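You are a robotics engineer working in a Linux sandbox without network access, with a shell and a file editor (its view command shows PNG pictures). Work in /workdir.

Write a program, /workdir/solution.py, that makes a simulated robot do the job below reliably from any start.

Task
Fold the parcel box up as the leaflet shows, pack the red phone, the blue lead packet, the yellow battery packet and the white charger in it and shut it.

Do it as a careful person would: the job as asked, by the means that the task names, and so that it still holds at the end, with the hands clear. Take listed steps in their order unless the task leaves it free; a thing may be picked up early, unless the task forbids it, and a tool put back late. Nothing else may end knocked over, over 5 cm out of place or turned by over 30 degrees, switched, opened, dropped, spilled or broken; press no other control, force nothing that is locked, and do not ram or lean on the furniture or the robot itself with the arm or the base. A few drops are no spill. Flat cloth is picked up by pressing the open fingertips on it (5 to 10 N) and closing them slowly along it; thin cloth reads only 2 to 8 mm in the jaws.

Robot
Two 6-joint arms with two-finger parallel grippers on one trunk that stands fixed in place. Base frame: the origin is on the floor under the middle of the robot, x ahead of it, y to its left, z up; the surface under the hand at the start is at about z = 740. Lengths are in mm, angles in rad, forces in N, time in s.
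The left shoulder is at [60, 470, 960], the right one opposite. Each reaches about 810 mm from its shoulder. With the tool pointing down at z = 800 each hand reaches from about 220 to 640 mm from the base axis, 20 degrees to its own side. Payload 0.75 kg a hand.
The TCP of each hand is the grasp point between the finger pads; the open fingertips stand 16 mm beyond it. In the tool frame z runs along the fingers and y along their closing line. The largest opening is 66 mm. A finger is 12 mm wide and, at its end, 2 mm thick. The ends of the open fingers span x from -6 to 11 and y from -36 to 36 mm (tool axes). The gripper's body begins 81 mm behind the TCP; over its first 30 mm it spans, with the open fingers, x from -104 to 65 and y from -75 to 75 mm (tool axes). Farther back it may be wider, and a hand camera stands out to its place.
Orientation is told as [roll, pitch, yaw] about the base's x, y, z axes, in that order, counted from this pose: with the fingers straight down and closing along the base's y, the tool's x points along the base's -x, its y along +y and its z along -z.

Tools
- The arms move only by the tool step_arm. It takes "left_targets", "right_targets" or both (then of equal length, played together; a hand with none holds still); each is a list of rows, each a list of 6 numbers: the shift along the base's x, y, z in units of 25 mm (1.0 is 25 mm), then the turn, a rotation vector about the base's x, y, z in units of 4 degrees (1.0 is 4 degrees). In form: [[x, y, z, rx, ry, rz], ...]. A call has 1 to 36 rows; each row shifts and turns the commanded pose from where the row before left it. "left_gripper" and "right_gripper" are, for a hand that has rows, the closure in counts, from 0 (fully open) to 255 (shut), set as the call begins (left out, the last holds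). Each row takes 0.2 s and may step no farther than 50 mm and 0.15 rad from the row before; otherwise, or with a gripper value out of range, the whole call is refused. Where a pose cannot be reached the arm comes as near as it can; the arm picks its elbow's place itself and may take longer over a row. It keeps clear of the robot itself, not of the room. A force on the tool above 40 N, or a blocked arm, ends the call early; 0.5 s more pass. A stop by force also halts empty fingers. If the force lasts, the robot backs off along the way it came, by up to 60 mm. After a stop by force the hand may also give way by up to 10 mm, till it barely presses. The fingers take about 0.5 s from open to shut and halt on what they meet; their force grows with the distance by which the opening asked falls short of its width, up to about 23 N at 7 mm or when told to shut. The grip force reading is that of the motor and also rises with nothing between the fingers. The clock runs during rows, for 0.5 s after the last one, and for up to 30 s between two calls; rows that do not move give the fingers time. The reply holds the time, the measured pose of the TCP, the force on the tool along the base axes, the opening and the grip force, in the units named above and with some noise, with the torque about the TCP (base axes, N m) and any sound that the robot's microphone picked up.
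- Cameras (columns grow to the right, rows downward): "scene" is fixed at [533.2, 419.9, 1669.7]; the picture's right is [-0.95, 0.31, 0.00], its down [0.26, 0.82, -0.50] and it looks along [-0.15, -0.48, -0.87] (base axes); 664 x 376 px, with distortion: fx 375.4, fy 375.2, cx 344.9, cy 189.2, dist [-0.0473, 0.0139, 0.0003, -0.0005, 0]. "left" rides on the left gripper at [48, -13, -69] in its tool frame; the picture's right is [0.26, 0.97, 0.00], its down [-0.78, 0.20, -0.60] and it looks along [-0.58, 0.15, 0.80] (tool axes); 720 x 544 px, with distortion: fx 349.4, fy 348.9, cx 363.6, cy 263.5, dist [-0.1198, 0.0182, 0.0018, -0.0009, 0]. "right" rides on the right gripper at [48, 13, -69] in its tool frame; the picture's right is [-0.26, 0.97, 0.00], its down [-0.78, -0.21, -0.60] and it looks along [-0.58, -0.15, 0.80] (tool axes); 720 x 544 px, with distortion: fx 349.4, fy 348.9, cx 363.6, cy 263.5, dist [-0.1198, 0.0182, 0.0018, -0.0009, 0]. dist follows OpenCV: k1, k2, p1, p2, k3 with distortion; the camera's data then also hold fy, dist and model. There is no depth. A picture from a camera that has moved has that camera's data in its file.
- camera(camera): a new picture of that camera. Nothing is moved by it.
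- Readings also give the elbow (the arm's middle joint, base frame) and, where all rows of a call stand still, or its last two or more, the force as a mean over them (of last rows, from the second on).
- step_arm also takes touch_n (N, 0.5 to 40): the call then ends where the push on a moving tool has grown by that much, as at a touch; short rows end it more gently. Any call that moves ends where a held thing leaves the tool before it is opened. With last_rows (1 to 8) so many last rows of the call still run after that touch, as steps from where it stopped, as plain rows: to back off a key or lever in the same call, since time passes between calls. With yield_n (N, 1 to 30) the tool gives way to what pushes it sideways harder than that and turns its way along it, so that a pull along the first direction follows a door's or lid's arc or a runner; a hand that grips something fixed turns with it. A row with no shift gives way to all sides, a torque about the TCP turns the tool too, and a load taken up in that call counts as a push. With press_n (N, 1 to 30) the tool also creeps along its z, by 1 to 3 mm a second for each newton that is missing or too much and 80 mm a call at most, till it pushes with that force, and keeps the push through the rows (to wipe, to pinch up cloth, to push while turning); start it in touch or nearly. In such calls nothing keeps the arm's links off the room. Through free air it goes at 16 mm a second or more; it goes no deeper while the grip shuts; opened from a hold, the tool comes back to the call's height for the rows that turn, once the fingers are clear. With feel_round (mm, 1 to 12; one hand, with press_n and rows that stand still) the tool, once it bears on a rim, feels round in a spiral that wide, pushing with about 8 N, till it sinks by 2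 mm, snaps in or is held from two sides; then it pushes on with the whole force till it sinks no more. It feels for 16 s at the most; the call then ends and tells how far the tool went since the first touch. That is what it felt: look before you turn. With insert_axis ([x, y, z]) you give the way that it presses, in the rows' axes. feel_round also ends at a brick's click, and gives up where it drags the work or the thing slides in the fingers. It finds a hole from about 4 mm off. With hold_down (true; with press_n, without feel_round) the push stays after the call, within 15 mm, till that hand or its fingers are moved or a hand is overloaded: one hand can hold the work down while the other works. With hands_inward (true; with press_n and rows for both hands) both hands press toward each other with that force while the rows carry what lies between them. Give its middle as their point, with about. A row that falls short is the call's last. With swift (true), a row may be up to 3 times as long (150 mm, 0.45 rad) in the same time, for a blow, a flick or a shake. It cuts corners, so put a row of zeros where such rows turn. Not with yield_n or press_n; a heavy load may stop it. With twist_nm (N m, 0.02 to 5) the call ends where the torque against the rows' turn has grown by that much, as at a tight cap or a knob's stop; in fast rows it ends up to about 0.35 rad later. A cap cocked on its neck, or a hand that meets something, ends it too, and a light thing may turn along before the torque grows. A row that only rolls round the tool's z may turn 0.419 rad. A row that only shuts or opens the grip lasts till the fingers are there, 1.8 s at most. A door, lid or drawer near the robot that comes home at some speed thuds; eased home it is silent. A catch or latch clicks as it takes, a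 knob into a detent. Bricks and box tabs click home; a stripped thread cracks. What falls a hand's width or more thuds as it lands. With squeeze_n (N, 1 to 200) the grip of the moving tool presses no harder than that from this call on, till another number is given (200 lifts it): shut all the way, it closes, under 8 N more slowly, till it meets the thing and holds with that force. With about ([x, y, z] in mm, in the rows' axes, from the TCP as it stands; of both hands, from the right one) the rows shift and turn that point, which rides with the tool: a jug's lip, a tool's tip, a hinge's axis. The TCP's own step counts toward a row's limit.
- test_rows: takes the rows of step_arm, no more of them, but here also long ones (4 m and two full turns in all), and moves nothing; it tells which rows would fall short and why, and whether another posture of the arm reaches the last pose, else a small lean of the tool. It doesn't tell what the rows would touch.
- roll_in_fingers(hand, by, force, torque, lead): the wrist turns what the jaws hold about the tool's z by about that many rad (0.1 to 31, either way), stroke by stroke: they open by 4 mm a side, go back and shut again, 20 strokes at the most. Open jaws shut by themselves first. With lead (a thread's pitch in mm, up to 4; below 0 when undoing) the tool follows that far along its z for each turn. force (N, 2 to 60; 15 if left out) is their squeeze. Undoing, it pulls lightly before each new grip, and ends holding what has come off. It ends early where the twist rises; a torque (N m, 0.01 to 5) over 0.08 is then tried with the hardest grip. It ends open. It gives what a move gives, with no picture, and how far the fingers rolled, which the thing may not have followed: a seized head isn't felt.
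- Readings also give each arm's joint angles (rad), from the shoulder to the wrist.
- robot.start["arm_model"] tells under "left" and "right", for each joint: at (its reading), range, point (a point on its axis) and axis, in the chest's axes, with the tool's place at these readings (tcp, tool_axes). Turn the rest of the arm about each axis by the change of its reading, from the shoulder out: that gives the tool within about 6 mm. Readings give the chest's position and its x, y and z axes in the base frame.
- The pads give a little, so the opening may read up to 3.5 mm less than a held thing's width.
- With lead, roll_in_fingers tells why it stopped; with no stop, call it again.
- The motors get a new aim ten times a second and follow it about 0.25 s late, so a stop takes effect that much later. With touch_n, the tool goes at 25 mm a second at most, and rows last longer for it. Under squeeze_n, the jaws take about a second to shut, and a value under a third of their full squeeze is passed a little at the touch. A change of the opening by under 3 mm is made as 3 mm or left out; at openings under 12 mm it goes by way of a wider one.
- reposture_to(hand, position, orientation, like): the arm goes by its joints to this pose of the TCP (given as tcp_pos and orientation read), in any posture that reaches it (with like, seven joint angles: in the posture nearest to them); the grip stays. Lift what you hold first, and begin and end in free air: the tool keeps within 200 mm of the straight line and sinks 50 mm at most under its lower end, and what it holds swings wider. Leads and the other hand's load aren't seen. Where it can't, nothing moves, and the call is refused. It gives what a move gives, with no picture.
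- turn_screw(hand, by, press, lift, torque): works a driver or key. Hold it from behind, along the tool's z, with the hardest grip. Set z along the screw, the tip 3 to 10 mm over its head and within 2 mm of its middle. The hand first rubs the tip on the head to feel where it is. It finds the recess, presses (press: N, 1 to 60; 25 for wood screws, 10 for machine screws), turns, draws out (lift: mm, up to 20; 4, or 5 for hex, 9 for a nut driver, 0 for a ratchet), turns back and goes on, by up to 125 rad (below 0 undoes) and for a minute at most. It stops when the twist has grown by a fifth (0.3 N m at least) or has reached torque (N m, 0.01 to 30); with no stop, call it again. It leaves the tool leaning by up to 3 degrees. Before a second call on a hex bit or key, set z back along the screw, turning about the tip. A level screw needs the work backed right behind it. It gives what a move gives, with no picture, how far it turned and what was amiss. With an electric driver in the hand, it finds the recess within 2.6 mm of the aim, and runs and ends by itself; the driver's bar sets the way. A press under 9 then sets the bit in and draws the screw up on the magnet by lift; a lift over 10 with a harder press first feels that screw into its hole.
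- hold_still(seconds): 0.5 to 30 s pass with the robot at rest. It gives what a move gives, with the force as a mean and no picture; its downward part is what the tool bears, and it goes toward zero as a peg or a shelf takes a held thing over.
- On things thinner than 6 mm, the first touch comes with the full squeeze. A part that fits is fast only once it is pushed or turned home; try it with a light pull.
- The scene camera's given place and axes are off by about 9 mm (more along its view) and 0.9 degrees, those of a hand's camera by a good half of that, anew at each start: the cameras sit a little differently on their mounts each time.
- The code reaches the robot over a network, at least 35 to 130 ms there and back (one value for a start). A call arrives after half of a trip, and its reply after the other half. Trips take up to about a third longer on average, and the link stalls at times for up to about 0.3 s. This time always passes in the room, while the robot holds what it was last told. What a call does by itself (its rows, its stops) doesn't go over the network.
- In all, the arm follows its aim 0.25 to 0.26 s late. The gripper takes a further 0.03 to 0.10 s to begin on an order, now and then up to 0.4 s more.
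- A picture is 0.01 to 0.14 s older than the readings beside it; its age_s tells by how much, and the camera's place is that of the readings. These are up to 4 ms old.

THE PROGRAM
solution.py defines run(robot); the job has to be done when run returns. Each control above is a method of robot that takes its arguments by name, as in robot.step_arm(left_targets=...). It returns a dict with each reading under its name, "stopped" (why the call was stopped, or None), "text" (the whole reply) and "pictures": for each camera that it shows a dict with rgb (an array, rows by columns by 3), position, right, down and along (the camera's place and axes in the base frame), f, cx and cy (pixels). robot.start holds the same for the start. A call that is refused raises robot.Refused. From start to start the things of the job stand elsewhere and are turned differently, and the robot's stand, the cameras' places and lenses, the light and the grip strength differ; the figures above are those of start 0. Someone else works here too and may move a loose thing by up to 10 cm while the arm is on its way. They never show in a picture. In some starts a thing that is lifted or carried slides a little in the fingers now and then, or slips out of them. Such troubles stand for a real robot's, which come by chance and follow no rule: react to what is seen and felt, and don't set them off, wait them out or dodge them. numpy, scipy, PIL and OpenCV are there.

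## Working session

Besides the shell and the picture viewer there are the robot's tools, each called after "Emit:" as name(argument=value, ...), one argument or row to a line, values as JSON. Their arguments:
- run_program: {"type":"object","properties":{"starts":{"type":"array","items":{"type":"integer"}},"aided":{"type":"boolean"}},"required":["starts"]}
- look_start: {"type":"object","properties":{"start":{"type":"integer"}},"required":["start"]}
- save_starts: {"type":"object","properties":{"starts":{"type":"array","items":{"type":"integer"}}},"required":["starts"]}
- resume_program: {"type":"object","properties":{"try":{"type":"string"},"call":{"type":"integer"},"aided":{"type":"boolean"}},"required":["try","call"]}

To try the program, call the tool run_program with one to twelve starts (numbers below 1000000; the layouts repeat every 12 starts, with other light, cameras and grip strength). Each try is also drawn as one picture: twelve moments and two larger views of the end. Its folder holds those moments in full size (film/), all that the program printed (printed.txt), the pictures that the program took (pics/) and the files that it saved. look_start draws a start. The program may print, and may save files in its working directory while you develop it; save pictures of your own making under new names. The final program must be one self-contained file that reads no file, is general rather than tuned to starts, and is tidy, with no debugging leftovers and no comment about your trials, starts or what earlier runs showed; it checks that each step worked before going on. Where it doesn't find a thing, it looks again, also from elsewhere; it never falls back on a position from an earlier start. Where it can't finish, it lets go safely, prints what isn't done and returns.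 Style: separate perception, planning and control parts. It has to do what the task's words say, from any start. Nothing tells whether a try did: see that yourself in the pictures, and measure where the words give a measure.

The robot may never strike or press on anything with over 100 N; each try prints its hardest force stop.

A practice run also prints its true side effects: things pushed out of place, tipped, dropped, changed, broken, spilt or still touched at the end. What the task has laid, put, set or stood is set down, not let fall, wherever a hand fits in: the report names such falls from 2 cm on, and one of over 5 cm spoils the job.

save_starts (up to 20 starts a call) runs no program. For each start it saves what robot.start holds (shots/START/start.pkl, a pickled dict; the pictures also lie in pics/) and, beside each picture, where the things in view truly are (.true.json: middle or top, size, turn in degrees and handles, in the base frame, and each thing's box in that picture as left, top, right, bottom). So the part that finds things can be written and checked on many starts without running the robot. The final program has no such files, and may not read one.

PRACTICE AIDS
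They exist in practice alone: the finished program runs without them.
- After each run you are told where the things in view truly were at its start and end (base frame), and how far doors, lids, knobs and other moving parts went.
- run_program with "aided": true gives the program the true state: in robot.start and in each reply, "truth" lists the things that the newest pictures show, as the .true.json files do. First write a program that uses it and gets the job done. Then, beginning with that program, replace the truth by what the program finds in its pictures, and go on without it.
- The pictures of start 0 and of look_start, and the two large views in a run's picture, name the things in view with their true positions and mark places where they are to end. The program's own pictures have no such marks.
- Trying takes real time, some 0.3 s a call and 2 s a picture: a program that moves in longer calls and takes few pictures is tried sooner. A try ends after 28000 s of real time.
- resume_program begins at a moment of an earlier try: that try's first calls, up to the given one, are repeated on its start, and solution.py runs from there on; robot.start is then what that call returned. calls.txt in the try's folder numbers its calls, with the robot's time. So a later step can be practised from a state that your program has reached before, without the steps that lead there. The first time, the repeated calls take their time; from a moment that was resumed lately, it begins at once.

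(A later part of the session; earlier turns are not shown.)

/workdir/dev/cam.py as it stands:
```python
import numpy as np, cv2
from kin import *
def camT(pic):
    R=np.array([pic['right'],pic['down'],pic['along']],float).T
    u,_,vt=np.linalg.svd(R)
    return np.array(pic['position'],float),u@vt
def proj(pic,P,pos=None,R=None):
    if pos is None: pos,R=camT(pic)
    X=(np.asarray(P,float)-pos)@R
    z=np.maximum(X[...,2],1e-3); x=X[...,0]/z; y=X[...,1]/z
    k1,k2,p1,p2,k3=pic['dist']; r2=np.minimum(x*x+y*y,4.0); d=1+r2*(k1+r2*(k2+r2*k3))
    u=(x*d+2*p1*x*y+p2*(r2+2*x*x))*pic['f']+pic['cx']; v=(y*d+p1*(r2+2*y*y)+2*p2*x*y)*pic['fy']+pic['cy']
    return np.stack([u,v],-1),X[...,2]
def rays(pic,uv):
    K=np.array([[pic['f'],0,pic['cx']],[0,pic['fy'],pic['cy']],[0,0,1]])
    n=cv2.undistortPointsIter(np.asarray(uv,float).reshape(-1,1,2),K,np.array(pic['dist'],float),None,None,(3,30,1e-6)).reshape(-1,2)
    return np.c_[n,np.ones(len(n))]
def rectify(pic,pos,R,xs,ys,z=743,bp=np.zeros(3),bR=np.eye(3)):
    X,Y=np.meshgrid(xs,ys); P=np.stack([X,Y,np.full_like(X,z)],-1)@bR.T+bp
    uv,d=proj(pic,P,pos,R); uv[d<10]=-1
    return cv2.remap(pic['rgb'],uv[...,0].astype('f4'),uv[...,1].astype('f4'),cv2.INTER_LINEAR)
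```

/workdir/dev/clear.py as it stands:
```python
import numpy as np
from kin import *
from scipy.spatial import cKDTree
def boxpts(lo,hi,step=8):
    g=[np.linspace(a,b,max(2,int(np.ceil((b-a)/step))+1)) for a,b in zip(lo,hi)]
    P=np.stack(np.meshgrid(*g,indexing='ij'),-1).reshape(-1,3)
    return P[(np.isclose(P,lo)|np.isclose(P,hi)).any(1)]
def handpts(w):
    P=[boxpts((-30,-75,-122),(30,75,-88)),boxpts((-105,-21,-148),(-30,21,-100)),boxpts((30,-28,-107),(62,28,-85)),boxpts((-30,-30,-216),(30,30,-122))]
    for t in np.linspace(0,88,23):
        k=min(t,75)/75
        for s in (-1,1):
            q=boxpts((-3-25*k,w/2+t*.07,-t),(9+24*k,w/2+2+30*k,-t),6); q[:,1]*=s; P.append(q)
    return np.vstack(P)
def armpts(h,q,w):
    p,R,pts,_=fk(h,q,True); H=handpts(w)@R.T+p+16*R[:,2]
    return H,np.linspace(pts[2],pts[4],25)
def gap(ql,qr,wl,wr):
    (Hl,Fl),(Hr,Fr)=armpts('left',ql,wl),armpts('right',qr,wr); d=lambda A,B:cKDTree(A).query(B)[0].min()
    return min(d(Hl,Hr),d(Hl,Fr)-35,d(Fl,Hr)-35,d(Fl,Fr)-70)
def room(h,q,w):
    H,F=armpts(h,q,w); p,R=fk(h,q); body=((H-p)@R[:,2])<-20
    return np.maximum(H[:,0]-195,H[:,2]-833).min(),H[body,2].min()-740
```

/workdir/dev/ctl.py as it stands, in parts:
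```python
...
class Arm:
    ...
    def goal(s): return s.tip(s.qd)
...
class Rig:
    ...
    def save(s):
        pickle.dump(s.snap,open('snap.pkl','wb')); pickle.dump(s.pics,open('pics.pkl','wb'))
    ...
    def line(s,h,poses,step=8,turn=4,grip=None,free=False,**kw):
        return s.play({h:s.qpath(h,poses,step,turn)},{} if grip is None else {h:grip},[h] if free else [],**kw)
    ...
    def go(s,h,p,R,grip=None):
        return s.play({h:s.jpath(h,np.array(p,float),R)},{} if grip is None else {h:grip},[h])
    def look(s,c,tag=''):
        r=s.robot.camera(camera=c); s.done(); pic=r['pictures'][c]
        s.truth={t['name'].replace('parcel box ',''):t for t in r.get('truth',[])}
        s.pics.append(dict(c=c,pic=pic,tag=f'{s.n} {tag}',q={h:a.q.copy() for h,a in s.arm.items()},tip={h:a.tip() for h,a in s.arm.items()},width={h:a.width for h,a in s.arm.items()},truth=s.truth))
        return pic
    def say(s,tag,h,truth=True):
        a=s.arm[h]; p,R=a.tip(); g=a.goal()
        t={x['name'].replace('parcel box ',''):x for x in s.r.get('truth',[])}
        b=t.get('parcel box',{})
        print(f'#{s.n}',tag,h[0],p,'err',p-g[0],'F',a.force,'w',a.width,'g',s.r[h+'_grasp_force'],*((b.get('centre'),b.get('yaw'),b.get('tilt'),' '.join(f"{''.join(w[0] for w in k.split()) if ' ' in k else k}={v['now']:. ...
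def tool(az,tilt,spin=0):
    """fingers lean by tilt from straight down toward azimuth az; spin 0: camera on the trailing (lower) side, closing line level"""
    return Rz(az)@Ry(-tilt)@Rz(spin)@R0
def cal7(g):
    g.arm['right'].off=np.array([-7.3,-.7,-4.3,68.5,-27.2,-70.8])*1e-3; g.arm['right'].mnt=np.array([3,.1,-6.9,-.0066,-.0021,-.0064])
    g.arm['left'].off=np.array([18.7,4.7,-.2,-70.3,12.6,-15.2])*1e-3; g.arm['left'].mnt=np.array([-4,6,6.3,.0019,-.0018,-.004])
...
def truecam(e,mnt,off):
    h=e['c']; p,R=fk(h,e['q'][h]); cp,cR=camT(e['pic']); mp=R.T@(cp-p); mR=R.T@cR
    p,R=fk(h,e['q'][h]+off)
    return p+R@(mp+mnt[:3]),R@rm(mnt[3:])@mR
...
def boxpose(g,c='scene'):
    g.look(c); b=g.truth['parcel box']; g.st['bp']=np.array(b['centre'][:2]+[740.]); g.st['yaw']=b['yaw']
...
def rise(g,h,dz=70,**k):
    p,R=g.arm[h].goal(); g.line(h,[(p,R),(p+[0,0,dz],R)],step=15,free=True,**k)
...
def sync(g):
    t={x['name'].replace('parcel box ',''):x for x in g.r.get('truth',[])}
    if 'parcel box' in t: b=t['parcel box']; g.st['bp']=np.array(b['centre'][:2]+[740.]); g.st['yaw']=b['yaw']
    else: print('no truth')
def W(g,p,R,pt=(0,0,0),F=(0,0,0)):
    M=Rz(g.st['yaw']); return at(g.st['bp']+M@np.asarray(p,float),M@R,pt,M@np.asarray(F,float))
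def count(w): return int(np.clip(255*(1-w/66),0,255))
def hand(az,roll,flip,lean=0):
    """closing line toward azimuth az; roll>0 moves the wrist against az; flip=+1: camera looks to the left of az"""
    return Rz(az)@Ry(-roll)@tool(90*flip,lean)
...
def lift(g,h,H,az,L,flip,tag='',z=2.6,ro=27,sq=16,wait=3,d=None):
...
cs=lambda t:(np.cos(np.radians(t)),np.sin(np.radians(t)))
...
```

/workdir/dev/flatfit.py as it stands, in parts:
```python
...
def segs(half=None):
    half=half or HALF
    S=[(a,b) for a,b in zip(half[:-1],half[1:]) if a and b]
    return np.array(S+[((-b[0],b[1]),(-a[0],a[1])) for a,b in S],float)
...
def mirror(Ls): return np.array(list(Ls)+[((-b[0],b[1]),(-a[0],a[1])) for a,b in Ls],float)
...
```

```bash
cd /workdir
cat >> dev/ctl.py <<'E'

def hold(g,h,xy,az,lean=33,F=22,w=66,z=2.6,spin=0):
    R=tool(az,lean,spin); pt=((-3 if spin else 9) if lean>3 else 3,0,0); P=lambda dz,F=0:W(g,[*xy,z+dz],R,pt,(0,0,-F))
    g.go(h,*P(75)[:2],grip=count(w)); g.line(h,[P(8)],step=12,free=True); g.line(h,[P(0),P(0,F)],step=4)
def BP(g,flip=1,x=0,lean=0):
    """poses in the lid's plane of motion: y,z in box frame; pad>0 = outer finger"""
    n=np.array([0,1.,0])
    def P(y,z,ro,pad,F=(0,0)):
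        R=hand(90,ro,flip,lean); return W(g,[x,y,z],R,(3,np.sign(R[:,1]@n)*pad,0),[0,F[0],F[1]])
    return P
def back(g,h,flip=1,lam=40):
    P=BP(g,flip); L=257.4; y0=81.6
    g.go(h,*P(y0+L+10,75,-10,33)[:2],grip=0); g.line(h,[P(y0+L+10,8,-10,33)],step=12,free=True)
    g.line(h,[P(y0+L+10,0,-10,33),P(y0+L+10,0,-10,33,(0,-6)),P(y0+L,0,-10,33,(-9,-6))],step=3); g.say('push',h)
    def E(t,f,d): c,s=cs(t); return P(y0+L*c,L*s-d,-10,33,(-f*c,2-f*s))
    g.line(h,[E(2,8,0),E(5,6,0),E(10,5,0),E(20,4,1)],step=6); g.say('20',h)
    g.line(h,[E(t,f,d) for t,f,d in ((30,3,4),(40,2,8),(50,1,12),(60,0,16))],step=12); g.say('60',h)
    g.line(h,[E(t,0,20) for t in (70,80,88)],step=12); g.say('88',h)
    def Q(l,w): c,s=cs(l); return P(y0-182*s+1.3*c,56.5+182*c,-10-l*.5,w/2)
    g.line(h,[Q(0,30)]*3,grip=count(30))
    for l in (15,30,lam): g.line(h,[Q(l-7,30),Q(l,30)],step=8); g.say(f'lid{l}',h)
    g.line(h,[Q(lam,30)]*15); g.line(h,[Q(20,30),Q(0,30)]+[P(y0+237*cs(t)[0],237*cs(t)[1],-10,15) for t in (80,70)]+[P(y0+290*cs(65)[0],290*cs(65)[1],-10,15)],step=14,free=True); g.say('rest',h)
E
cat > solution.py <<'E'
import sys; sys.path.insert(0,'/workdir/dev')
from ctl import *
def run(robot):
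    g=Rig(robot,('033_start7',196)); h='left'; r='right'
    try:
        boxpose(g,'left'); rise(g,r,40); g.go(r,*W(g,[0,250,140],hand(90,-10,1))[:2],grip=0); rise(g,h,40)
        hold(g,h,(0,10),90,30,F=20,spin=180); sync(g)
        back(g,r); g.look('left')
    finally: g.save()
E
python3 dev/dry.py 380 -86 -180; sed -i 's/,spin=180/,spin=0/' solution.py;  python3 dev/dry.py 380 -86 -180
```

```text
  !198  gap -13 deck 57 table 150
  !212 after lid30 gap 4 deck 159 table 222
  !213 after lid40 gap 4 deck 159 table 222
dry ok
  !198  gap -13 deck 57 table 150
  !212 after lid30 gap -2 deck 159 table 222
  !213 after lid40 gap -2 deck 159 table 222
  !214 after lid40 gap 10 deck 160 table 228
dry ok
```

```bash
cd /workdir; cat > solution.py <<'E'
import sys; sys.path.insert(0,'/workdir/dev')
from ctl import *
def run(robot):
    g=Rig(robot,('033_start7',196)); h='left'; r='right'
    try:
        boxpose(g,'left'); p,R=g.arm[h].goal(); g.line(h,[(p+[30,80,30],R)],step=20); rise(g,r,40); g.go(r,*W(g,[0,250,140],hand(90,-10,1))[:2],grip=0)
        hold(g,h,(0,8),90,33,F=20,spin=180); sync(g)
        back(g,r,lam=38); g.look('left')
    finally: g.save()
E
python3 dev/dry.py 380 -86 -180
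```

```text
  !197  gap 11 deck 131 table 128
  !199  gap 11 deck 57 table 150
dry ok
```

Emit:
resume_program(
  try="033_start7",
  call=196,
  aided=true,
)

```text
start 7: the program ran to its end; ended at 513 s after 20 calls; force stops 0; side effects: px box is still touched; picture: runs/034_start7/film.png
truly, at the start (base frame, mm): parcel box middle [374.0, -13.0, 741.0], turned -173.0 degrees; red phone middle [289.0, 369.0, 748.0], turned -99.0 degrees; parcel box inside top [375.0, -14.0, 743.0], turned -173.0 degrees; blue lead packet middle [414.0, 263.0, 750.0], turned 144.0 degrees; yellow battery packet middle [570.0, 366.0, 748.0], turned 21.0 degrees; white charger middle [302.0, 276.0, 752.0], turned 53.0 degrees; parcel box right side middle [246.0, -28.0, 741.0], turned to 0.0 degrees (shut 90.0, open 0.0); parcel box right front ear middle [233.0, 79.0, 741.0], turned to -0.0 degrees (shut 90.0, open 0.0); parcel box front wall middle [361.0, 96.0, 741.0], turned to -0.0 degrees (shut 90.0, open 0.0); parcel box wall top middle [358.0, 127.0, 741.0], turned to -0.0 degrees (shut 90.0, open 0.0); parcel box right back ear middle [259.0, -135.0, 741.0], turned to 0.0 degrees (shut 90.0, open 0.0); parcel box inner wall middle [354.0, 157.0, 741.0], turned to -0.0 degrees (shut 90.0, open 0.0); parcel box back wall middle [387.0, -121.0, 741.0], turned to -0.0 degrees (shut 90.0, open 0.0); parcel box left side middle [503.0, 3.0, 741.0], turned to 0.0 degrees (shut 90.0, open 0.0); parcel box left front ear middle [490.0, 110.0, 741.0], turned to -0.0 degrees (shut 90.0, open 0.0); parcel box right lid wing middle [283.0, -242.0, 741.0], turned to 0.0 degrees (shut 90.0, open 0.0)
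truly, at the end (base frame, mm): parcel box middle [379.0, -85.0, 741.0], turned -180.0 degrees; red phone middle [289.0, 369.0, 748.0], turned -99.0 degrees; parcel box inside top [379.0, -87.0, 743.0], turned -180.0 degrees; blue lead packet middle [414.0, 263.0, 750.0], turned 144.0 degrees; white charger middle [302.0, 276.0, 752.0], turned 53.0 degrees; parcel box inner wall middle [379.0, -11.0, 770.0], turned to 95.8 degrees (shut 90.0, open 0.0); parcel box right side middle [278.0, -85.0, 769.0], turned to 89.8 degrees (shut 90.0, open 0.0); parcel box left side middle [481.0, -85.0, 769.0], turned to 90.6 degrees (shut 90.0, open 0.0); parcel box right back ear middle [307.0, -164.0, 769.0], turned to 88.5 degrees (shut 90.0, open 0.0); parcel box left back ear middle [451.0, -165.0, 769.0], turned to 87.5 degrees (shut 90.0, open 0.0); parcel box back wall middle [379.0, -195.0, 741.0], turned to 0.1 degrees (shut 90.0, open 0.0); parcel box lid middle [379.0, -299.0, 742.0], turned to -0.1 degrees (shut 90.0, open 0.0); parcel box right lid wing middle [261.0, -302.0, 742.0], turned to 0.3 degrees (shut 90.0, open 0.0); parcel box left lid wing middle [498.0, -302.0, 742.0], turned to 0.2 degrees (shut 90.0, open 0.0); parcel box lid flap middle [379.0, -398.0, 742.0], turned to 0.0 degrees (shut 90.0, open 0.0); box leaflet middle [733.0, 10.0, 873.0], turned -96.0 degrees
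truly, parts that move: parcel box right side turns from 90 (shut) to 0 (open) degrees: 0 at the start, 0 to 89.8 on the way, 89.8 at the end; parcel box right front ear turns from 90 (shut) to 0 (open) degrees: -0 at the start, -0 to -0 on the way, -0 at the end; parcel box front wall turns from 90 (shut) to 0 (open) degrees: -0 at the start, -0 to 90.6 on the way, 89.5 at the end; parcel box wall top turns from 90 (shut) to 0 (open) degrees: -0 at the start, -0 to 83.5 on the way, 83.4 at the end; parcel box right back ear turns from 90 (shut) to 0 (open) degrees: 0 at the start, 0 to 88.6 on the way, 88.5 at the end; parcel box inner wall turns from 90 (shut) to 0 (open) degrees: -0 at the start, -0 to 126 on the way, 95.8 at the end; parcel box back wall turns from 90 (shut) to 0 (open) degrees: -0 at the start, -0.3 to 0.2 on the way, 0.1 at the end; parcel box left side turns from 90 (shut) to 0 (open) degrees: 0 at the start, 0 to 90.6 on the way, 90.6 at the end
  !198 gap 11 deck 131 table 128
  !200 gap 11 deck 57 table 150
#206 push r [ 382.2 -400.9  746.8] err [-0.8 -8.4  1.1] F [-14.2 -21.6  23.5] w 66.0 g 0.8 [380.0, -86.0, 741.0] -180.0 0 fw=90 iw=96 lbe=88 ls=91 rbe=89 rs=90 wt=84
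#207 20 r [ 384.1 -373.2  836.3] err [1.1 3.8 3.5] F [-0.7 -1.  -5.1] w 66.0 g 0.1 [380.0, -86.0, 741.0] -180.0 0 fw=90 iw=96 lbe=88 ls=91 rbe=89 rs=90 wt=84
#208 60 r [ 384.7 -265.2  952.1] err [ 1.7 -1.4 -0.6] F [-6.5 -3.6 -2.6] w 66.0 g 0.1 [379.0, -85.0, 741.0] -180.0 0 fw=90 iw=96 lbe=88 ls=91 rbe=89 rs=90 wt=84
#209 88 r [ 385.  -144.2  983.9] err [ 2.  -0.1  0.9] F [-7.5 -7.3 -3.4] w 66.0 g 0.1 [379.0, -85.0, 741.0] -180.0 0 fw=90 iw=96 lbe=88 ls=91 rbe=89 rs=90 wt=84
#211 lid15 r [ 384.8 -107.4  976. ] err [ 1.8  0.1 -0.8] F [-5.6 -5.5 -1.7] w 30.0 g 0.1 [379.0, -85.0, 741.0] -180.0 0 fw=90 iw=96 lbe=88 ls=91 rbe=89 rs=90 wt=84
#212 lid30 r [384.5 -64.2 959.7] err [ 1.5 -0.1 -0.7] F [2.4 1.1 4. ] w 30.0 g 0.0 [379.0, -85.0, 741.0] -180.0 0 fw=90 iw=96 lbe=88 ls=91 rbe=89 rs=90 wt=84
#213 lid38 r [385.  -43.5 947. ] err [ 2.  -0.1 -0.1] F [1.8 0.9 3.7] w 30.0 g 0.1 [379.0, -85.0, 741.0] -180.0 0 fw=90 iw=96 lbe=88 ls=91 rbe=89 rs=90 wt=84
#215 rest r [ 383.7 -275.8 1007.1] err [ 0.7 -0.5  1.7] F [-1.6 -0.8 -5.5] w 30.0 g 0.1 [379.0, -85.0, 741.0] -180.0 0 fw=90 iw=96 lbe=88 ls=91 rbe=88 rs=90 wt=83
```

```bash
cd /workdir
cat >> dev/ctl.py <<'E'
def back(g,h,flip=1,lam=40):
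    P=BP(g,flip); y0=81.6
    g.line(h,[P(352,40,-20,33),P(352,14,-42,33)],step=12,turn=6); g.line(h,[P(350,4,-42,33)],step=5,free=True)
    def E(t,r,ro): c,s=cs(t); return P(y0+r*c,r*s+3,ro,33)
    g.line(h,[E(0,242,-42)],step=6); g.say('under',h)
    g.line(h,[E(5,241,-42),E(10,240,-42),E(20,238,-42)],step=8); g.say('20',h)
    g.line(h,[E(30,236,-40),E(40,234,-35),E(50,232,-30),E(60,232,-25)],step=12); g.say('60',h)
    g.line(h,[E(70,232,-20),E(80,232,-20),E(90,232,-20)],step=12); g.say('90',h)
    def Q(l,w): c,s=cs(l); return P(y0-177*s,56.5+177*c,-20-l*.3,w/2)
    g.line(h,[Q(0,34)]*3,grip=count(34))
    for l in (15,30,lam): g.line(h,[Q(l-7,34),Q(l,34)],step=8); g.say(f'lid{l}',h)
    g.line(h,[Q(lam,34)]*15); g.line(h,[Q(20,34),Q(0,34)]+[P(y0+232*cs(t)[0],232*cs(t)[1],-20,17) for t in (80,70)]+[P(y0+300*cs(65)[0],300*cs(65)[1],-10,17)],step=14,free=True); g.say('rest',h)
E
cat > solution.py <<'E'
import sys; sys.path.insert(0,'/workdir/dev')
from ctl import *
def run(robot):
    g=Rig(robot,('034_start7',203)); h='left'; r='right'
    try:
        boxpose(g,'left'); lift(g,r,(0,290.5),90,48.5,1,'flap',d=10,ro=32)
        back(g,r,lam=40); g.look('left')
    finally: g.save()
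E
python3 dev/dry.py 380 -86 -180
```

```text
d 0.8
dry ok
```

Emit:
resume_program(
  try="034_start7",
  call=203,
  aided=true,
)

```text
start 7: the program ran to its end; ended at 528 s after 21 calls; force stops 0; side effects: px box is still touched; picture: runs/035_start7/film.png
truly, at the start (base frame, mm): parcel box middle [374.0, -13.0, 741.0], turned -173.0 degrees; red phone middle [289.0, 369.0, 748.0], turned -99.0 degrees; parcel box inside top [375.0, -14.0, 743.0], turned -173.0 degrees; blue lead packet middle [414.0, 263.0, 750.0], turned 144.0 degrees; yellow battery packet middle [570.0, 366.0, 748.0], turned 21.0 degrees; white charger middle [302.0, 276.0, 752.0], turned 53.0 degrees; parcel box right side middle [246.0, -28.0, 741.0], turned to 0.0 degrees (shut 90.0, open 0.0); parcel box right front ear middle [233.0, 79.0, 741.0], turned to -0.0 degrees (shut 90.0, open 0.0); parcel box front wall middle [361.0, 96.0, 741.0], turned to -0.0 degrees (shut 90.0, open 0.0); parcel box wall top middle [358.0, 127.0, 741.0], turned to -0.0 degrees (shut 90.0, open 0.0); parcel box right back ear middle [259.0, -135.0, 741.0], turned to 0.0 degrees (shut 90.0, open 0.0); parcel box inner wall middle [354.0, 157.0, 741.0], turned to -0.0 degrees (shut 90.0, open 0.0); parcel box back wall middle [387.0, -121.0, 741.0], turned to -0.0 degrees (shut 90.0, open 0.0); parcel box left side middle [503.0, 3.0, 741.0], turned to 0.0 degrees (shut 90.0, open 0.0); parcel box left front ear middle [490.0, 110.0, 741.0], turned to -0.0 degrees (shut 90.0, open 0.0); parcel box right lid wing middle [283.0, -242.0, 741.0], turned to 0.0 degrees (shut 90.0, open 0.0)
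truly, at the end (base frame, mm): parcel box middle [379.0, -85.0, 741.0], turned -180.0 degrees; red phone middle [289.0, 369.0, 748.0], turned -99.0 degrees; parcel box inside top [379.0, -86.0, 743.0], turned -180.0 degrees; blue lead packet middle [414.0, 263.0, 750.0], turned 144.0 degrees; white charger middle [302.0, 276.0, 752.0], turned 53.0 degrees; parcel box inner wall middle [379.0, -10.0, 770.0], turned to 95.8 degrees (shut 90.0, open 0.0); parcel box right side middle [278.0, -85.0, 769.0], turned to 89.8 degrees (shut 90.0, open 0.0); parcel box left side middle [481.0, -85.0, 769.0], turned to 90.5 degrees (shut 90.0, open 0.0); parcel box right back ear middle [307.0, -164.0, 769.0], turned to 88.5 degrees (shut 90.0, open 0.0); parcel box left back ear middle [451.0, -164.0, 769.0], turned to 87.5 degrees (shut 90.0, open 0.0); parcel box back wall middle [379.0, -194.0, 741.0], turned to 0.1 degrees (shut 90.0, open 0.0); parcel box lid middle [380.0, -298.0, 742.0], turned to -0.1 degrees (shut 90.0, open 0.0); parcel box right lid wing middle [261.0, -302.0, 742.0], turned to 0.3 degrees (shut 90.0, open 0.0); parcel box left lid wing middle [498.0, -301.0, 742.0], turned to 0.2 degrees (shut 90.0, open 0.0); parcel box lid flap middle [380.0, -397.0, 742.0], turned to -0.0 degrees (shut 90.0, open 0.0); box leaflet middle [733.0, 10.0, 873.0], turned -96.0 degrees
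truly, parts that move: parcel box right side turns from 90 (shut) to 0 (open) degrees: 0 at the start, 0 to 89.8 on the way, 89.8 at the end; parcel box right front ear turns from 90 (shut) to 0 (open) degrees: -0 at the start, -0 to 89.6 on the way, 89.6 at the end; parcel box front wall turns from 90 (shut) to 0 (open) degrees: -0 at the start, -0 to 89.5 on the way, 89.5 at the end; parcel box wall top turns from 90 (shut) to 0 (open) degrees: -0 at the start, -0 to 83.5 on the way, 83.4 at the end; parcel box right back ear turns from 90 (shut) to 0 (open) degrees: 0 at the start, 0 to 88.6 on the way, 88.5 at the end; parcel box inner wall turns from 90 (shut) to 0 (open) degrees: -0 at the start, -0 to 95.8 on the way, 95.8 at the end; parcel box back wall turns from 90 (shut) to 0 (open) degrees: -0 at the start, -0.2 to 0.1 on the way, 0.1 at the end; parcel box left side turns from 90 (shut) to 0 (open) degrees: 0 at the start, 0 to 90.6 on the way, 90.5 at the end
#207 flap land r [ 381.1 -400.4  742.1] err [-1.9 -0.9  0.6] F [-0.4  0.3 31. ] w 66.0 g 0.0 [380.0, -86.0, 741.0] -180.0 0 fw=90 iw=96 lbe=88 ls=91 rbe=89 rfe=90 rs=90 wt=84
#208 flap shut r [ 380.9 -391.8  742.1] err [-2.1  3.9  0.6] F [-8.3  2.7 28.3] w 48.9 g 3.3 [380.0, -86.0, 741.0] -180.0 0 fw=90 iw=96 lbe=88 ls=91 rbe=89 rfe=90 rs=90 wt=84
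d 2.1
#209 flap top r [ 381.5 -386.9  755.9] err [-1.5  0.6 -0.4] F [-10.4  -3.4  26.7] w 45.4 g 0.1 [380.0, -86.0, 741.0] -180.0 0 fw=90 iw=96 lbe=88 ls=91 rbe=89 rfe=90 rs=90 wt=84
#211 flap rel r [ 383.8 -400.   752.1] err [ 0.8 -0.5  1.5] F [ 6.9  2.3 -4. ] w 65.8 g 0.0 [379.0, -85.0, 741.0] -180.0 0 fw=90 iw=96 lbe=88 ls=91 rbe=88 rfe=90 rs=90 wt=84
#214 under r [ 383.9 -388.6  766.7] err [ 0.9 -3.6  1.6] F [ 5.2 -5.8 -2.9] w 66.0 g 1.1 [379.0, -85.0, 741.0] -180.0 0 fw=90 iw=96 lbe=88 ls=91 rbe=88 rfe=90 rs=90 wt=84
#215 20 r [ 382.8 -366.9  848.4] err [-0.2 -0.2  1.9] F [-2.7 -0.6 -4.8] w 65.8 g 0.0 [379.0, -85.0, 741.0] -180.0 0 fw=90 iw=96 lbe=88 ls=91 rbe=88 rfe=90 rs=90 wt=84
#216 60 r [ 383.3 -254.2  956. ] err [ 0.3 -0.5 -1.9] F [-7.5 -2.9 -2.4] w 65.8 g 0.0 [379.0, -85.0, 741.0] -180.0 0 fw=90 iw=96 lbe=88 ls=91 rbe=88 rfe=90 rs=90 wt=84
#217 90 r [ 383.8 -137.3  985.1] err [ 0.8 -0.7 -1.2] F [-7.4 -5.2 -2.9] w 65.8 g 0.0 [379.0, -85.0, 741.0] -180.0 0 fw=90 iw=96 lbe=88 ls=91 rbe=88 rfe=90 rs=90 wt=83
#219 lid15 r [ 383.6 -106.8  973.6] err [ 0.6 -0.4 -0.9] F [-7.1 -5.8 -1.6] w 33.1 g 0.0 [379.0, -85.0, 741.0] -180.0 0 fw=90 iw=96 lbe=88 ls=91 rbe=88 rfe=90 rs=90 wt=83
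#220 lid30 r [383.3 -64.5 957.2] err [ 0.3 -0.3 -0.8] F [-5.5 -6.3 -0.5] w 33.1 g 0.0 [379.0, -85.0, 741.0] -180.0 0 fw=90 iw=96 lbe=88 ls=91 rbe=88 rfe=90 rs=90 wt=83
#221 lid40 r [383.6 -40.  941.6] err [ 0.6 -0.6  0.5] F [-5.5 -7.4 -0.1] w 33.1 g 0.0 [379.0, -85.0, 741.0] -180.0 0 fw=90 iw=96 lbe=88 ls=90 rbe=88 rfe=90 rs=90 wt=83
#223 rest r [ 382.9 -278.6 1016.7] err [-0.1 -0.9  1.8] F [-0.8  1.1 -4.8] w 33.1 g 0.1 [379.0, -85.0, 741.0] -180.0 0 fw=90 iw=96 lbe=88 ls=90 rbe=88 rfe=90 rs=90 wt=83
```

```bash
cd /workdir; ls runs/035_start7/film runs/035_start7/pics | head -50; cat dev/sheet.py
```

```text
runs/035_start7/film:
00_463s.png
01_463s.png
02_493s.png
03_493s.png
04_493s.png
05_493s.png
06_519s.png
07_519s.png
08_519s.png
09_519s.png
10_528s.png
11_528s.png

runs/035_start7/pics:
264_left.json
264_left.png
286_left.json
286_left.png
import sys,pickle,cv2,numpy as np,glob
run=sorted(glob.glob('/workdir/runs/%s*'%sys.argv[1]))[-1] if sys.argv[1]!='last' else sorted(glob.glob('/workdir/runs/*'))[-1]
P=pickle.load(open(run+'/pics.pkl','rb')); cols=int(sys.argv[2]) if len(sys.argv)>2 else 3
if len(sys.argv)>3: P=[P[int(i)] for i in sys.argv[3].split(',')] if ',' in sys.argv[3] else P[slice(*[int(x) if x else None for x in sys.argv[3].split(':')])]
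W=1440//cols; H=W*544//720; ims=[]
for e in P:
    im=e['pic']['rgb'][:,:,::-1]
    if e['c']!='scene': im=im[::-1,::-1]
    k=min(W/im.shape[1],H/im.shape[0]); im=cv2.resize(im,None,fx=k,fy=k,interpolation=cv2.INTER_AREA); o=np.zeros((H,W,3),'u1'); o[:im.shape[0],:im.shape[1]]=im[:H,:W]
    cv2.putText(o,e['c'][0]+e['tag'],(3,15),0,.55,(0,255,255),1,cv2.LINE_AA); ims.append(o)
while len(ims)%cols: ims.append(np.zeros((H,W,3),'u1'))
cv2.imwrite('/workdir/w/a.png',np.vstack([np.hstack(ims[i:i+cols]) for i in range(0,len(ims),cols)]))
```

View /workdir/runs/035_start7/film.png

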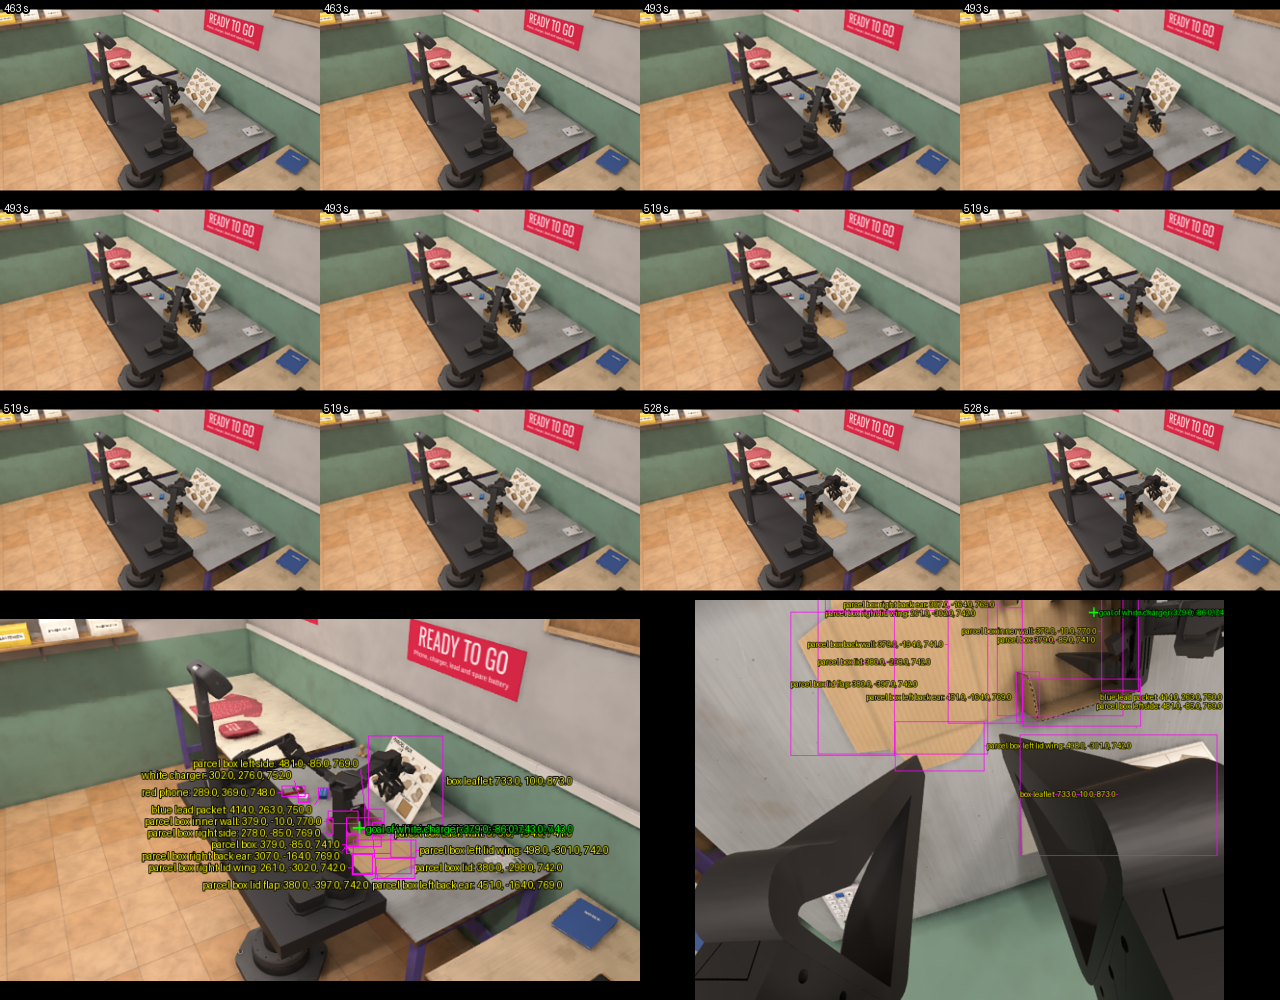

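```bash
cd /workdir; cat > solution.py <<'E'
import sys; sys.path.insert(0,'/workdir/dev')
from ctl import *
def run(robot):
    g=Rig(robot,('035_start7',207)); h='left'; r='right'
    try:
        g.look(r); print(g.truth['lid flap'],g.arm[r].q,g.arm[r].bias)
        rise(g,r,10); g.look(r); rise(g,r,60); g.look(r)
    finally: g.save()
E
cat dev/flatfit.py; cat w/t3.py
```

```text
import numpy as np, cv2
from cam import *
from scipy.ndimage import map_coordinates, gaussian_filter1d
TH=2.6
HALF=[(0,-196.2),(39,-196.2),(41,-199),(69,-199),(71,-196.2),(96.7,-196.2),(96.7,-137),None,(105,-137.5),(144,-137.5),(154.7,-118),(154.7,-78.3),(156.6,-78.3),(156.6,78.3),(154.7,78.3),(154.7,118),(144,137.5),(105,137.5),None,(98,143),(108,144.5),(117,150.5),(126.5,161),(136.5,177.5),(145.5,197),(145.5,266.5),(98,283.5),None,(94,291),(82,339),(0,339)]
def segs(half=None):
    half=half or HALF
    S=[(a,b) for a,b in zip(half[:-1],half[1:]) if a and b]
    return np.array(S+[((-b[0],b[1]),(-a[0],a[1])) for a,b in S],float)
LINES=[((103.9,-84),(103.9,-134)),((103.9,84),(103.9,134)),((41,-76.2),(69,-76.2))]
CREASE=[((101.5,-70),(101.5,70)),((0,-81.7),(30,-81.7)),((0,81.6),(95,81.6)),((0,136.8),(90,136.8)),((0,290.5),(85,290.5)),((98,150),(98,280)),((110,78.3),(150,78.3)),((110,-78.3),(150,-78.3))]
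def mirror(Ls): return np.array(list(Ls)+[((-b[0],b[1]),(-a[0],a[1])) for a,b in Ls],float)
def sample(S,step=5):
    P=[];T=[];I=[]
    for i,(a,b) in enumerate(S):
        L=np.linalg.norm(b-a); n=int(L/step)
        if L<4: continue
        n=max(n,1)
        for t in (np.arange(n)+.5)/n: P.append(a+(b-a)*t); T.append((b-a)/L); I.append(i)
    return np.array(P),np.array(T),np.array(I)
def feats(pic):
    im=cv2.GaussianBlur(pic['rgb'].astype('f4'),(0,0),0.8)
    s=im.sum(2)+10
    c=(im[...,0]-im[...,2])/s
    dark=cv2.morphologyEx((s<190).astype('u1'),cv2.MORPH_OPEN,np.ones((11,11)))
    bad=cv2.dilate(dark,np.ones((7,7)))
    return c,np.log(s),bad
def fit(pic,pos,R,F,ranges=(30,20,12,8,5,4),lines=True):
    c,lg,bad=F; H,W=c.shape
    P,T,I=sample(segs()); N=np.c_[T[:,1],-T[:,0]]
    PL,TL,IL=sample(mirror(LINES)); PC,TC,IC=sample(mirror(CREASE),8)
    for rg in ranges:
        z=np.where(((pos[:2]-P)*N).sum(1)>0,0,TH)
        P3=np.r_[np.c_[P,z],np.c_[PL,np.full(len(PL),TH*.5)],np.c_[PC,np.full(len(PC),TH)]]; T3=np.c_[np.r_[T,TL,TC],np.zeros(len(P3))]
        kind=np.r_[np.zeros(len(P)),np.ones(len(PL)),np.full(len(PC),2)]; ids=np.r_[I,IL+100,IC+200]
        uv,d=proj(pic,P3,pos,R); t=proj(pic,P3+T3*.5,pos,R)[0]-uv; t/=np.linalg.norm(t,axis=1)[:,None]+1e-9
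        n=np.c_[t[:,1],-t[:,0]]; o=proj(pic,P3+np.c_[T3[:,1],-T3[:,0],T3[:,2]]*.5,pos,R)[0]-uv; sc=(o*n).sum(1)*2; n*=np.sign(sc)[:,None]; sc=np.abs(sc)
        okk=(d>30)&(uv[:,0]>3)&(uv[:,0]<W-4)&(uv[:,1]>3)&(uv[:,1]<H-4)
        if rg>8: okk&=kind<2
        s=np.arange(-rg-3,rg+4)
        pts=uv[:,None]+s[None,:,None]*n[:,None]
        g=lambda im:sum(map_coordinates(im,[pts[...,1]+k*t[:,None,1],pts[...,0]+k*t[:,None,0]],order=1,mode='nearest') for k in(-2,0,2))/3
        pc=g(c); pl=g(lg); pb=g(bad.astype('f4'))>0
        e=-gaussian_filter1d(pc,1.0,axis=1,order=1)/0.012
        e1=gaussian_filter1d(pl,1.5,axis=1,order=2)/0.02; e2=gaussian_filter1d(pl,2.5,axis=1,order=2)/0.002
        e=np.where(kind[:,None]==0,e,np.where(kind[:,None]==1,e1,e2)); e[pb]=0; e[:,:3]=0; e[:,-3:]=0
        k=np.argmax(e*np.exp(-.5*(s/rg)**2),1); k=np.clip(k,1,len(s)-2); ii=np.arange(len(k))
        a,b,cc=e[ii,k-1],e[ii,k],e[ii,k+1]
        off=s[k]+np.clip(.5*(a-cc)/np.minimum(a-2*b+cc,-1e-6),-1,1)
        okk&=(b>1)&~pb[:,len(s)//2]
        tgt=uv+off[:,None]*n
        for it in range(4):
            f=lambda x:((proj(pic,P3[okk],pos+x[:3],rm(x[3:])@R)[0]-tgt[okk])*n[okk]).sum(1)
            r0=f(np.zeros(6)); J=np.array([(f(np.eye(6)[j]*h)-r0)/h for j,h in enumerate([.01]*3+[1e-4]*3)]).T
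            w=1/(1+(r0/(rg*.2))**2)*np.where(kind[okk]==2,.3,1)
            Hh=J.T@(J*w[:,None]); x=-np.linalg.solve(Hh+np.diag([1e-2]*3+[1e3]*3),J.T@(w*r0))
            pos=pos+x[:3]; R=rm(x[3:])@R
    return pos,R,dict(res=-r0/sc[okk],px=r0,ids=ids[okk],sc=sc[okk],uv=uv[okk],tgt=tgt[okk],cov=np.linalg.inv(Hh+1e-6*np.eye(6)))
import sys,pickle; sys.path.insert(0,'/workdir/dev')
from ctl import *
out=[]
for run,i in (('010_start7',0),('010_start7',3),('012_start7',1)):
    P=pickle.load(open(f'runs/{run}/pics.pkl','rb')); e=P[i]; h=e['c']
    if h=='scene': continue
    class G: pass
    g=G(); g.arm={'left':G(),'right':G()}; cal7(g); a=g.arm[h]
    pos,R=truecam(e,a.mnt,a.off); p,Rt=e['tip'][h]; w=e['width'][h]
    im=np.clip(255*(e['pic']['rgb']/255.)**.5,0,255).astype('u1')[:,:,::-1]
    for s in (-1,1):
        C=np.array([[x,s*(w/2+y),0] for x,y in((-3,0),(9,0),(9,2),(-3,2))]); uv,_=proj(e['pic'],p+C@Rt.T,pos,R); c=uv.mean(0).astype(int)
        cr=cv2.resize(im[c[1]-50:c[1]+50,c[0]-50:c[0]+50],None,fx=3.6,fy=3.6,interpolation=cv2.INTER_CUBIC)
        cv2.polylines(cr,[((uv-c+50.5)*3.6).astype(int)],True,(0,255,0),1); out.append(cr[::-1,::-1])
    print(run,h,w)
cv2.imwrite('w/a.png',np.hstack(out[:4]))
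```

Emit:
resume_program(
  try="035_start7",
  call=207,
  aided=true,
)

```text
start 7: the program ran to its end; ended at 489 s after 5 calls; force stops 0; side effects: px box is still touched; picture: runs/036_start7/film.png
truly, at the start (base frame, mm): parcel box middle [374.0, -13.0, 741.0], turned -173.0 degrees; red phone middle [289.0, 369.0, 748.0], turned -99.0 degrees; parcel box inside top [375.0, -14.0, 743.0], turned -173.0 degrees; blue lead packet middle [414.0, 263.0, 750.0], turned 144.0 degrees; yellow battery packet middle [570.0, 366.0, 748.0], turned 21.0 degrees; white charger middle [302.0, 276.0, 752.0], turned 53.0 degrees; parcel box right side middle [246.0, -28.0, 741.0], turned to 0.0 degrees (shut 90.0, open 0.0); parcel box right front ear middle [233.0, 79.0, 741.0], turned to -0.0 degrees (shut 90.0, open 0.0); parcel box front wall middle [361.0, 96.0, 741.0], turned to -0.0 degrees (shut 90.0, open 0.0); parcel box wall top middle [358.0, 127.0, 741.0], turned to -0.0 degrees (shut 90.0, open 0.0); parcel box right back ear middle [259.0, -135.0, 741.0], turned to 0.0 degrees (shut 90.0, open 0.0); parcel box inner wall middle [354.0, 157.0, 741.0], turned to -0.0 degrees (shut 90.0, open 0.0); parcel box back wall middle [387.0, -121.0, 741.0], turned to -0.0 degrees (shut 90.0, open 0.0); parcel box left side middle [503.0, 3.0, 741.0], turned to 0.0 degrees (shut 90.0, open 0.0); parcel box left front ear middle [490.0, 110.0, 741.0], turned to -0.0 degrees (shut 90.0, open 0.0); parcel box right lid wing middle [283.0, -242.0, 741.0], turned to 0.0 degrees (shut 90.0, open 0.0)
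truly, at the end (base frame, mm): parcel box middle [380.0, -86.0, 741.0], turned -180.0 degrees; red phone middle [289.0, 369.0, 748.0], turned -99.0 degrees; parcel box inside top [380.0, -87.0, 743.0], turned -180.0 degrees; blue lead packet middle [414.0, 263.0, 750.0], turned 144.0 degrees; yellow battery packet middle [570.0, 366.0, 748.0], turned 21.0 degrees; white charger middle [302.0, 276.0, 752.0], turned 53.0 degrees; parcel box inner wall middle [380.0, -11.0, 770.0], turned to 95.7 degrees (shut 90.0, open 0.0); parcel box lid flap middle [380.0, -398.0, 742.0], turned to 0.2 degrees (shut 90.0, open 0.0); parcel box right side middle [278.0, -86.0, 769.0], turned to 89.8 degrees (shut 90.0, open 0.0); parcel box left side middle [481.0, -86.0, 769.0], turned to 90.6 degrees (shut 90.0, open 0.0); parcel box right back ear middle [307.0, -165.0, 769.0], turned to 88.6 degrees (shut 90.0, open 0.0); parcel box left back ear middle [452.0, -165.0, 769.0], turned to 87.6 degrees (shut 90.0, open 0.0); parcel box back wall middle [380.0, -195.0, 741.0], turned to 0.1 degrees (shut 90.0, open 0.0); parcel box lid middle [380.0, -299.0, 742.0], turned to -0.1 degrees (shut 90.0, open 0.0); parcel box left lid wing middle [498.0, -302.0, 742.0], turned to 0.2 degrees (shut 90.0, open 0.0); parcel box right lid wing middle [262.0, -302.0, 742.0], turned to 0.3 degrees (shut 90.0, open 0.0)
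truly, parts that move: parcel box right side turns from 90 (shut) to 0 (open) degrees: 0 at the start, 0 to 89.8 on the way, 89.8 at the end; parcel box right front ear turns from 90 (shut) to 0 (open) degrees: -0 at the start, -0 to -0 on the way, -0 at the end; parcel box front wall turns from 90 (shut) to 0 (open) degrees: -0 at the start, -0 to -0 on the way, -0 at the end; parcel box wall top turns from 90 (shut) to 0 (open) degrees: -0 at the start, -0 to -0 on the way, -0 at the end; parcel box right back ear turns from 90 (shut) to 0 (open) degrees: 0 at the start, 0 to 88.6 on the way, 88.6 at the end; parcel box inner wall turns from 90 (shut) to 0 (open) degrees: -0 at the start, -0 to 95.7 on the way, 95.7 at the end; parcel box back wall turns from 90 (shut) to 0 (open) degrees: -0 at the start, -0 to 0.1 on the way, 0.1 at the end; parcel box left side turns from 90 (shut) to 0 (open) degrees: 0 at the start, 0 to 90.6 on the way, 90.6 at the end
{'name': 'parcel box lid flap', 'centre': [380.0, -398.0, 741.0], 'handles': [[380.0, -414.0, 741.0]], 'moves': 'turns', 'axis': [-1.0, 0.0, 0.0], 'pivot': [380.0, -375.0, 741.0], 'now': 0.2, 'shut_open': [90.0, 0.0]} [ 0.2  0.4  2.2 -0.   0.6  0.2] [-4.  0.  0.]
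```

```bash
cd /workdir; cat > w/ov.py <<'E'
import sys,pickle,glob; sys.path.insert(0,'/workdir/dev')
from ctl import *
import flatfit
run=sorted(glob.glob('/workdir/runs/%s*'%sys.argv[1]))[-1]
P=pickle.load(open(run+'/pics.pkl','rb')); out=[]
for i in map(int,sys.argv[2].split(',')):
    e=P[i]; h=e['c']
    class G: pass
    g=G(); g.arm={'left':G(),'right':G()}; cal7(g); a=g.arm[h]
    pos,R=truecam(e,a.mnt,a.off); p,Rt=e['tip'][h]; w=e['width'][h]
    im=np.clip(255*(e['pic']['rgb']/255.)**.7,0,255).astype('u1')[:,:,::-1].copy(); b=e['truth']['parcel box']
    for s in (-1,1):
        C=np.array([[x,s*(w/2+y),0] for x,y in((-3,0),(9,0),(9,2),(-3,2))]); uv,_=proj(e['pic'],p+C@Rt.T,pos,R)
        cv2.polylines(im,[(uv*8).astype(int)],True,(0,255,0),1,cv2.LINE_AA,3)
    for A,B_ in list(flatfit.segs())+list(flatfit.mirror(flatfit.CREASE)):
        if A[1]<135: continue
        X=np.c_[np.linspace(A,B_,12),np.full(12,2.6)]@Rz(b['yaw']).T+[*b['centre'][:2],740]; uv,d=proj(e['pic'],X,pos,R)
        for u in uv[d>20]: cv2.circle(im,(int(u[0]),int(u[1])),1,(0,0,255),-1)
    out.append(im[::-1,::-1])
cv2.imwrite('/workdir/w/a.png',np.hstack(out))
E
python3 w/ov.py 036 0,2
```

```text
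(no output)
```

View /workdir/w/a.png

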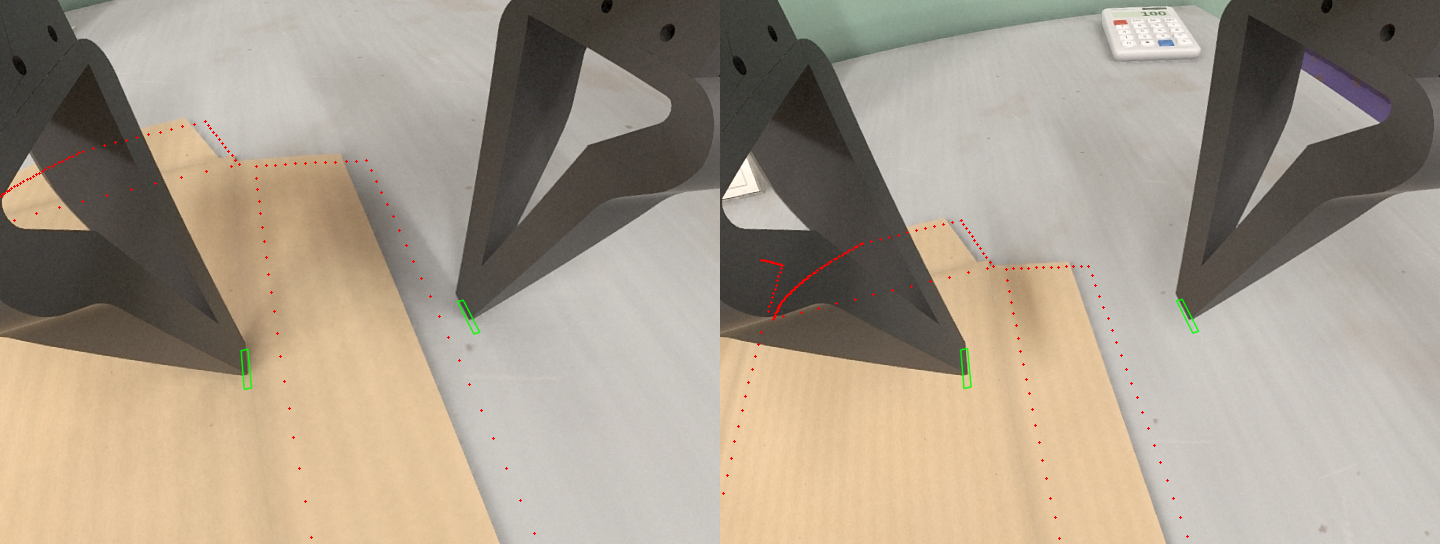

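```bash
cd /workdir
cat > solution.py <<'E'
import sys; sys.path.insert(0,'/workdir/dev')
from ctl import *
def run(robot):
    g=Rig(robot,('034_start7',203)); h='left'; r='right'
    try:
        g.arm[r].bias=np.array([-2.,-9,0])
        boxpose(g,'left'); lift(g,r,(0,290.5),90,48.5,1,'flap',d=10,ro=32)
        back(g,r,lam=40); g.look('left')
    finally: g.save()
E
python3 dev/dry.py 380 -86 -180
```

```text
d 0.8
  !220 after lid30 gap 9 deck 157 table 216
  !221 after lid40 gap 9 deck 157 table 214
dry ok
```

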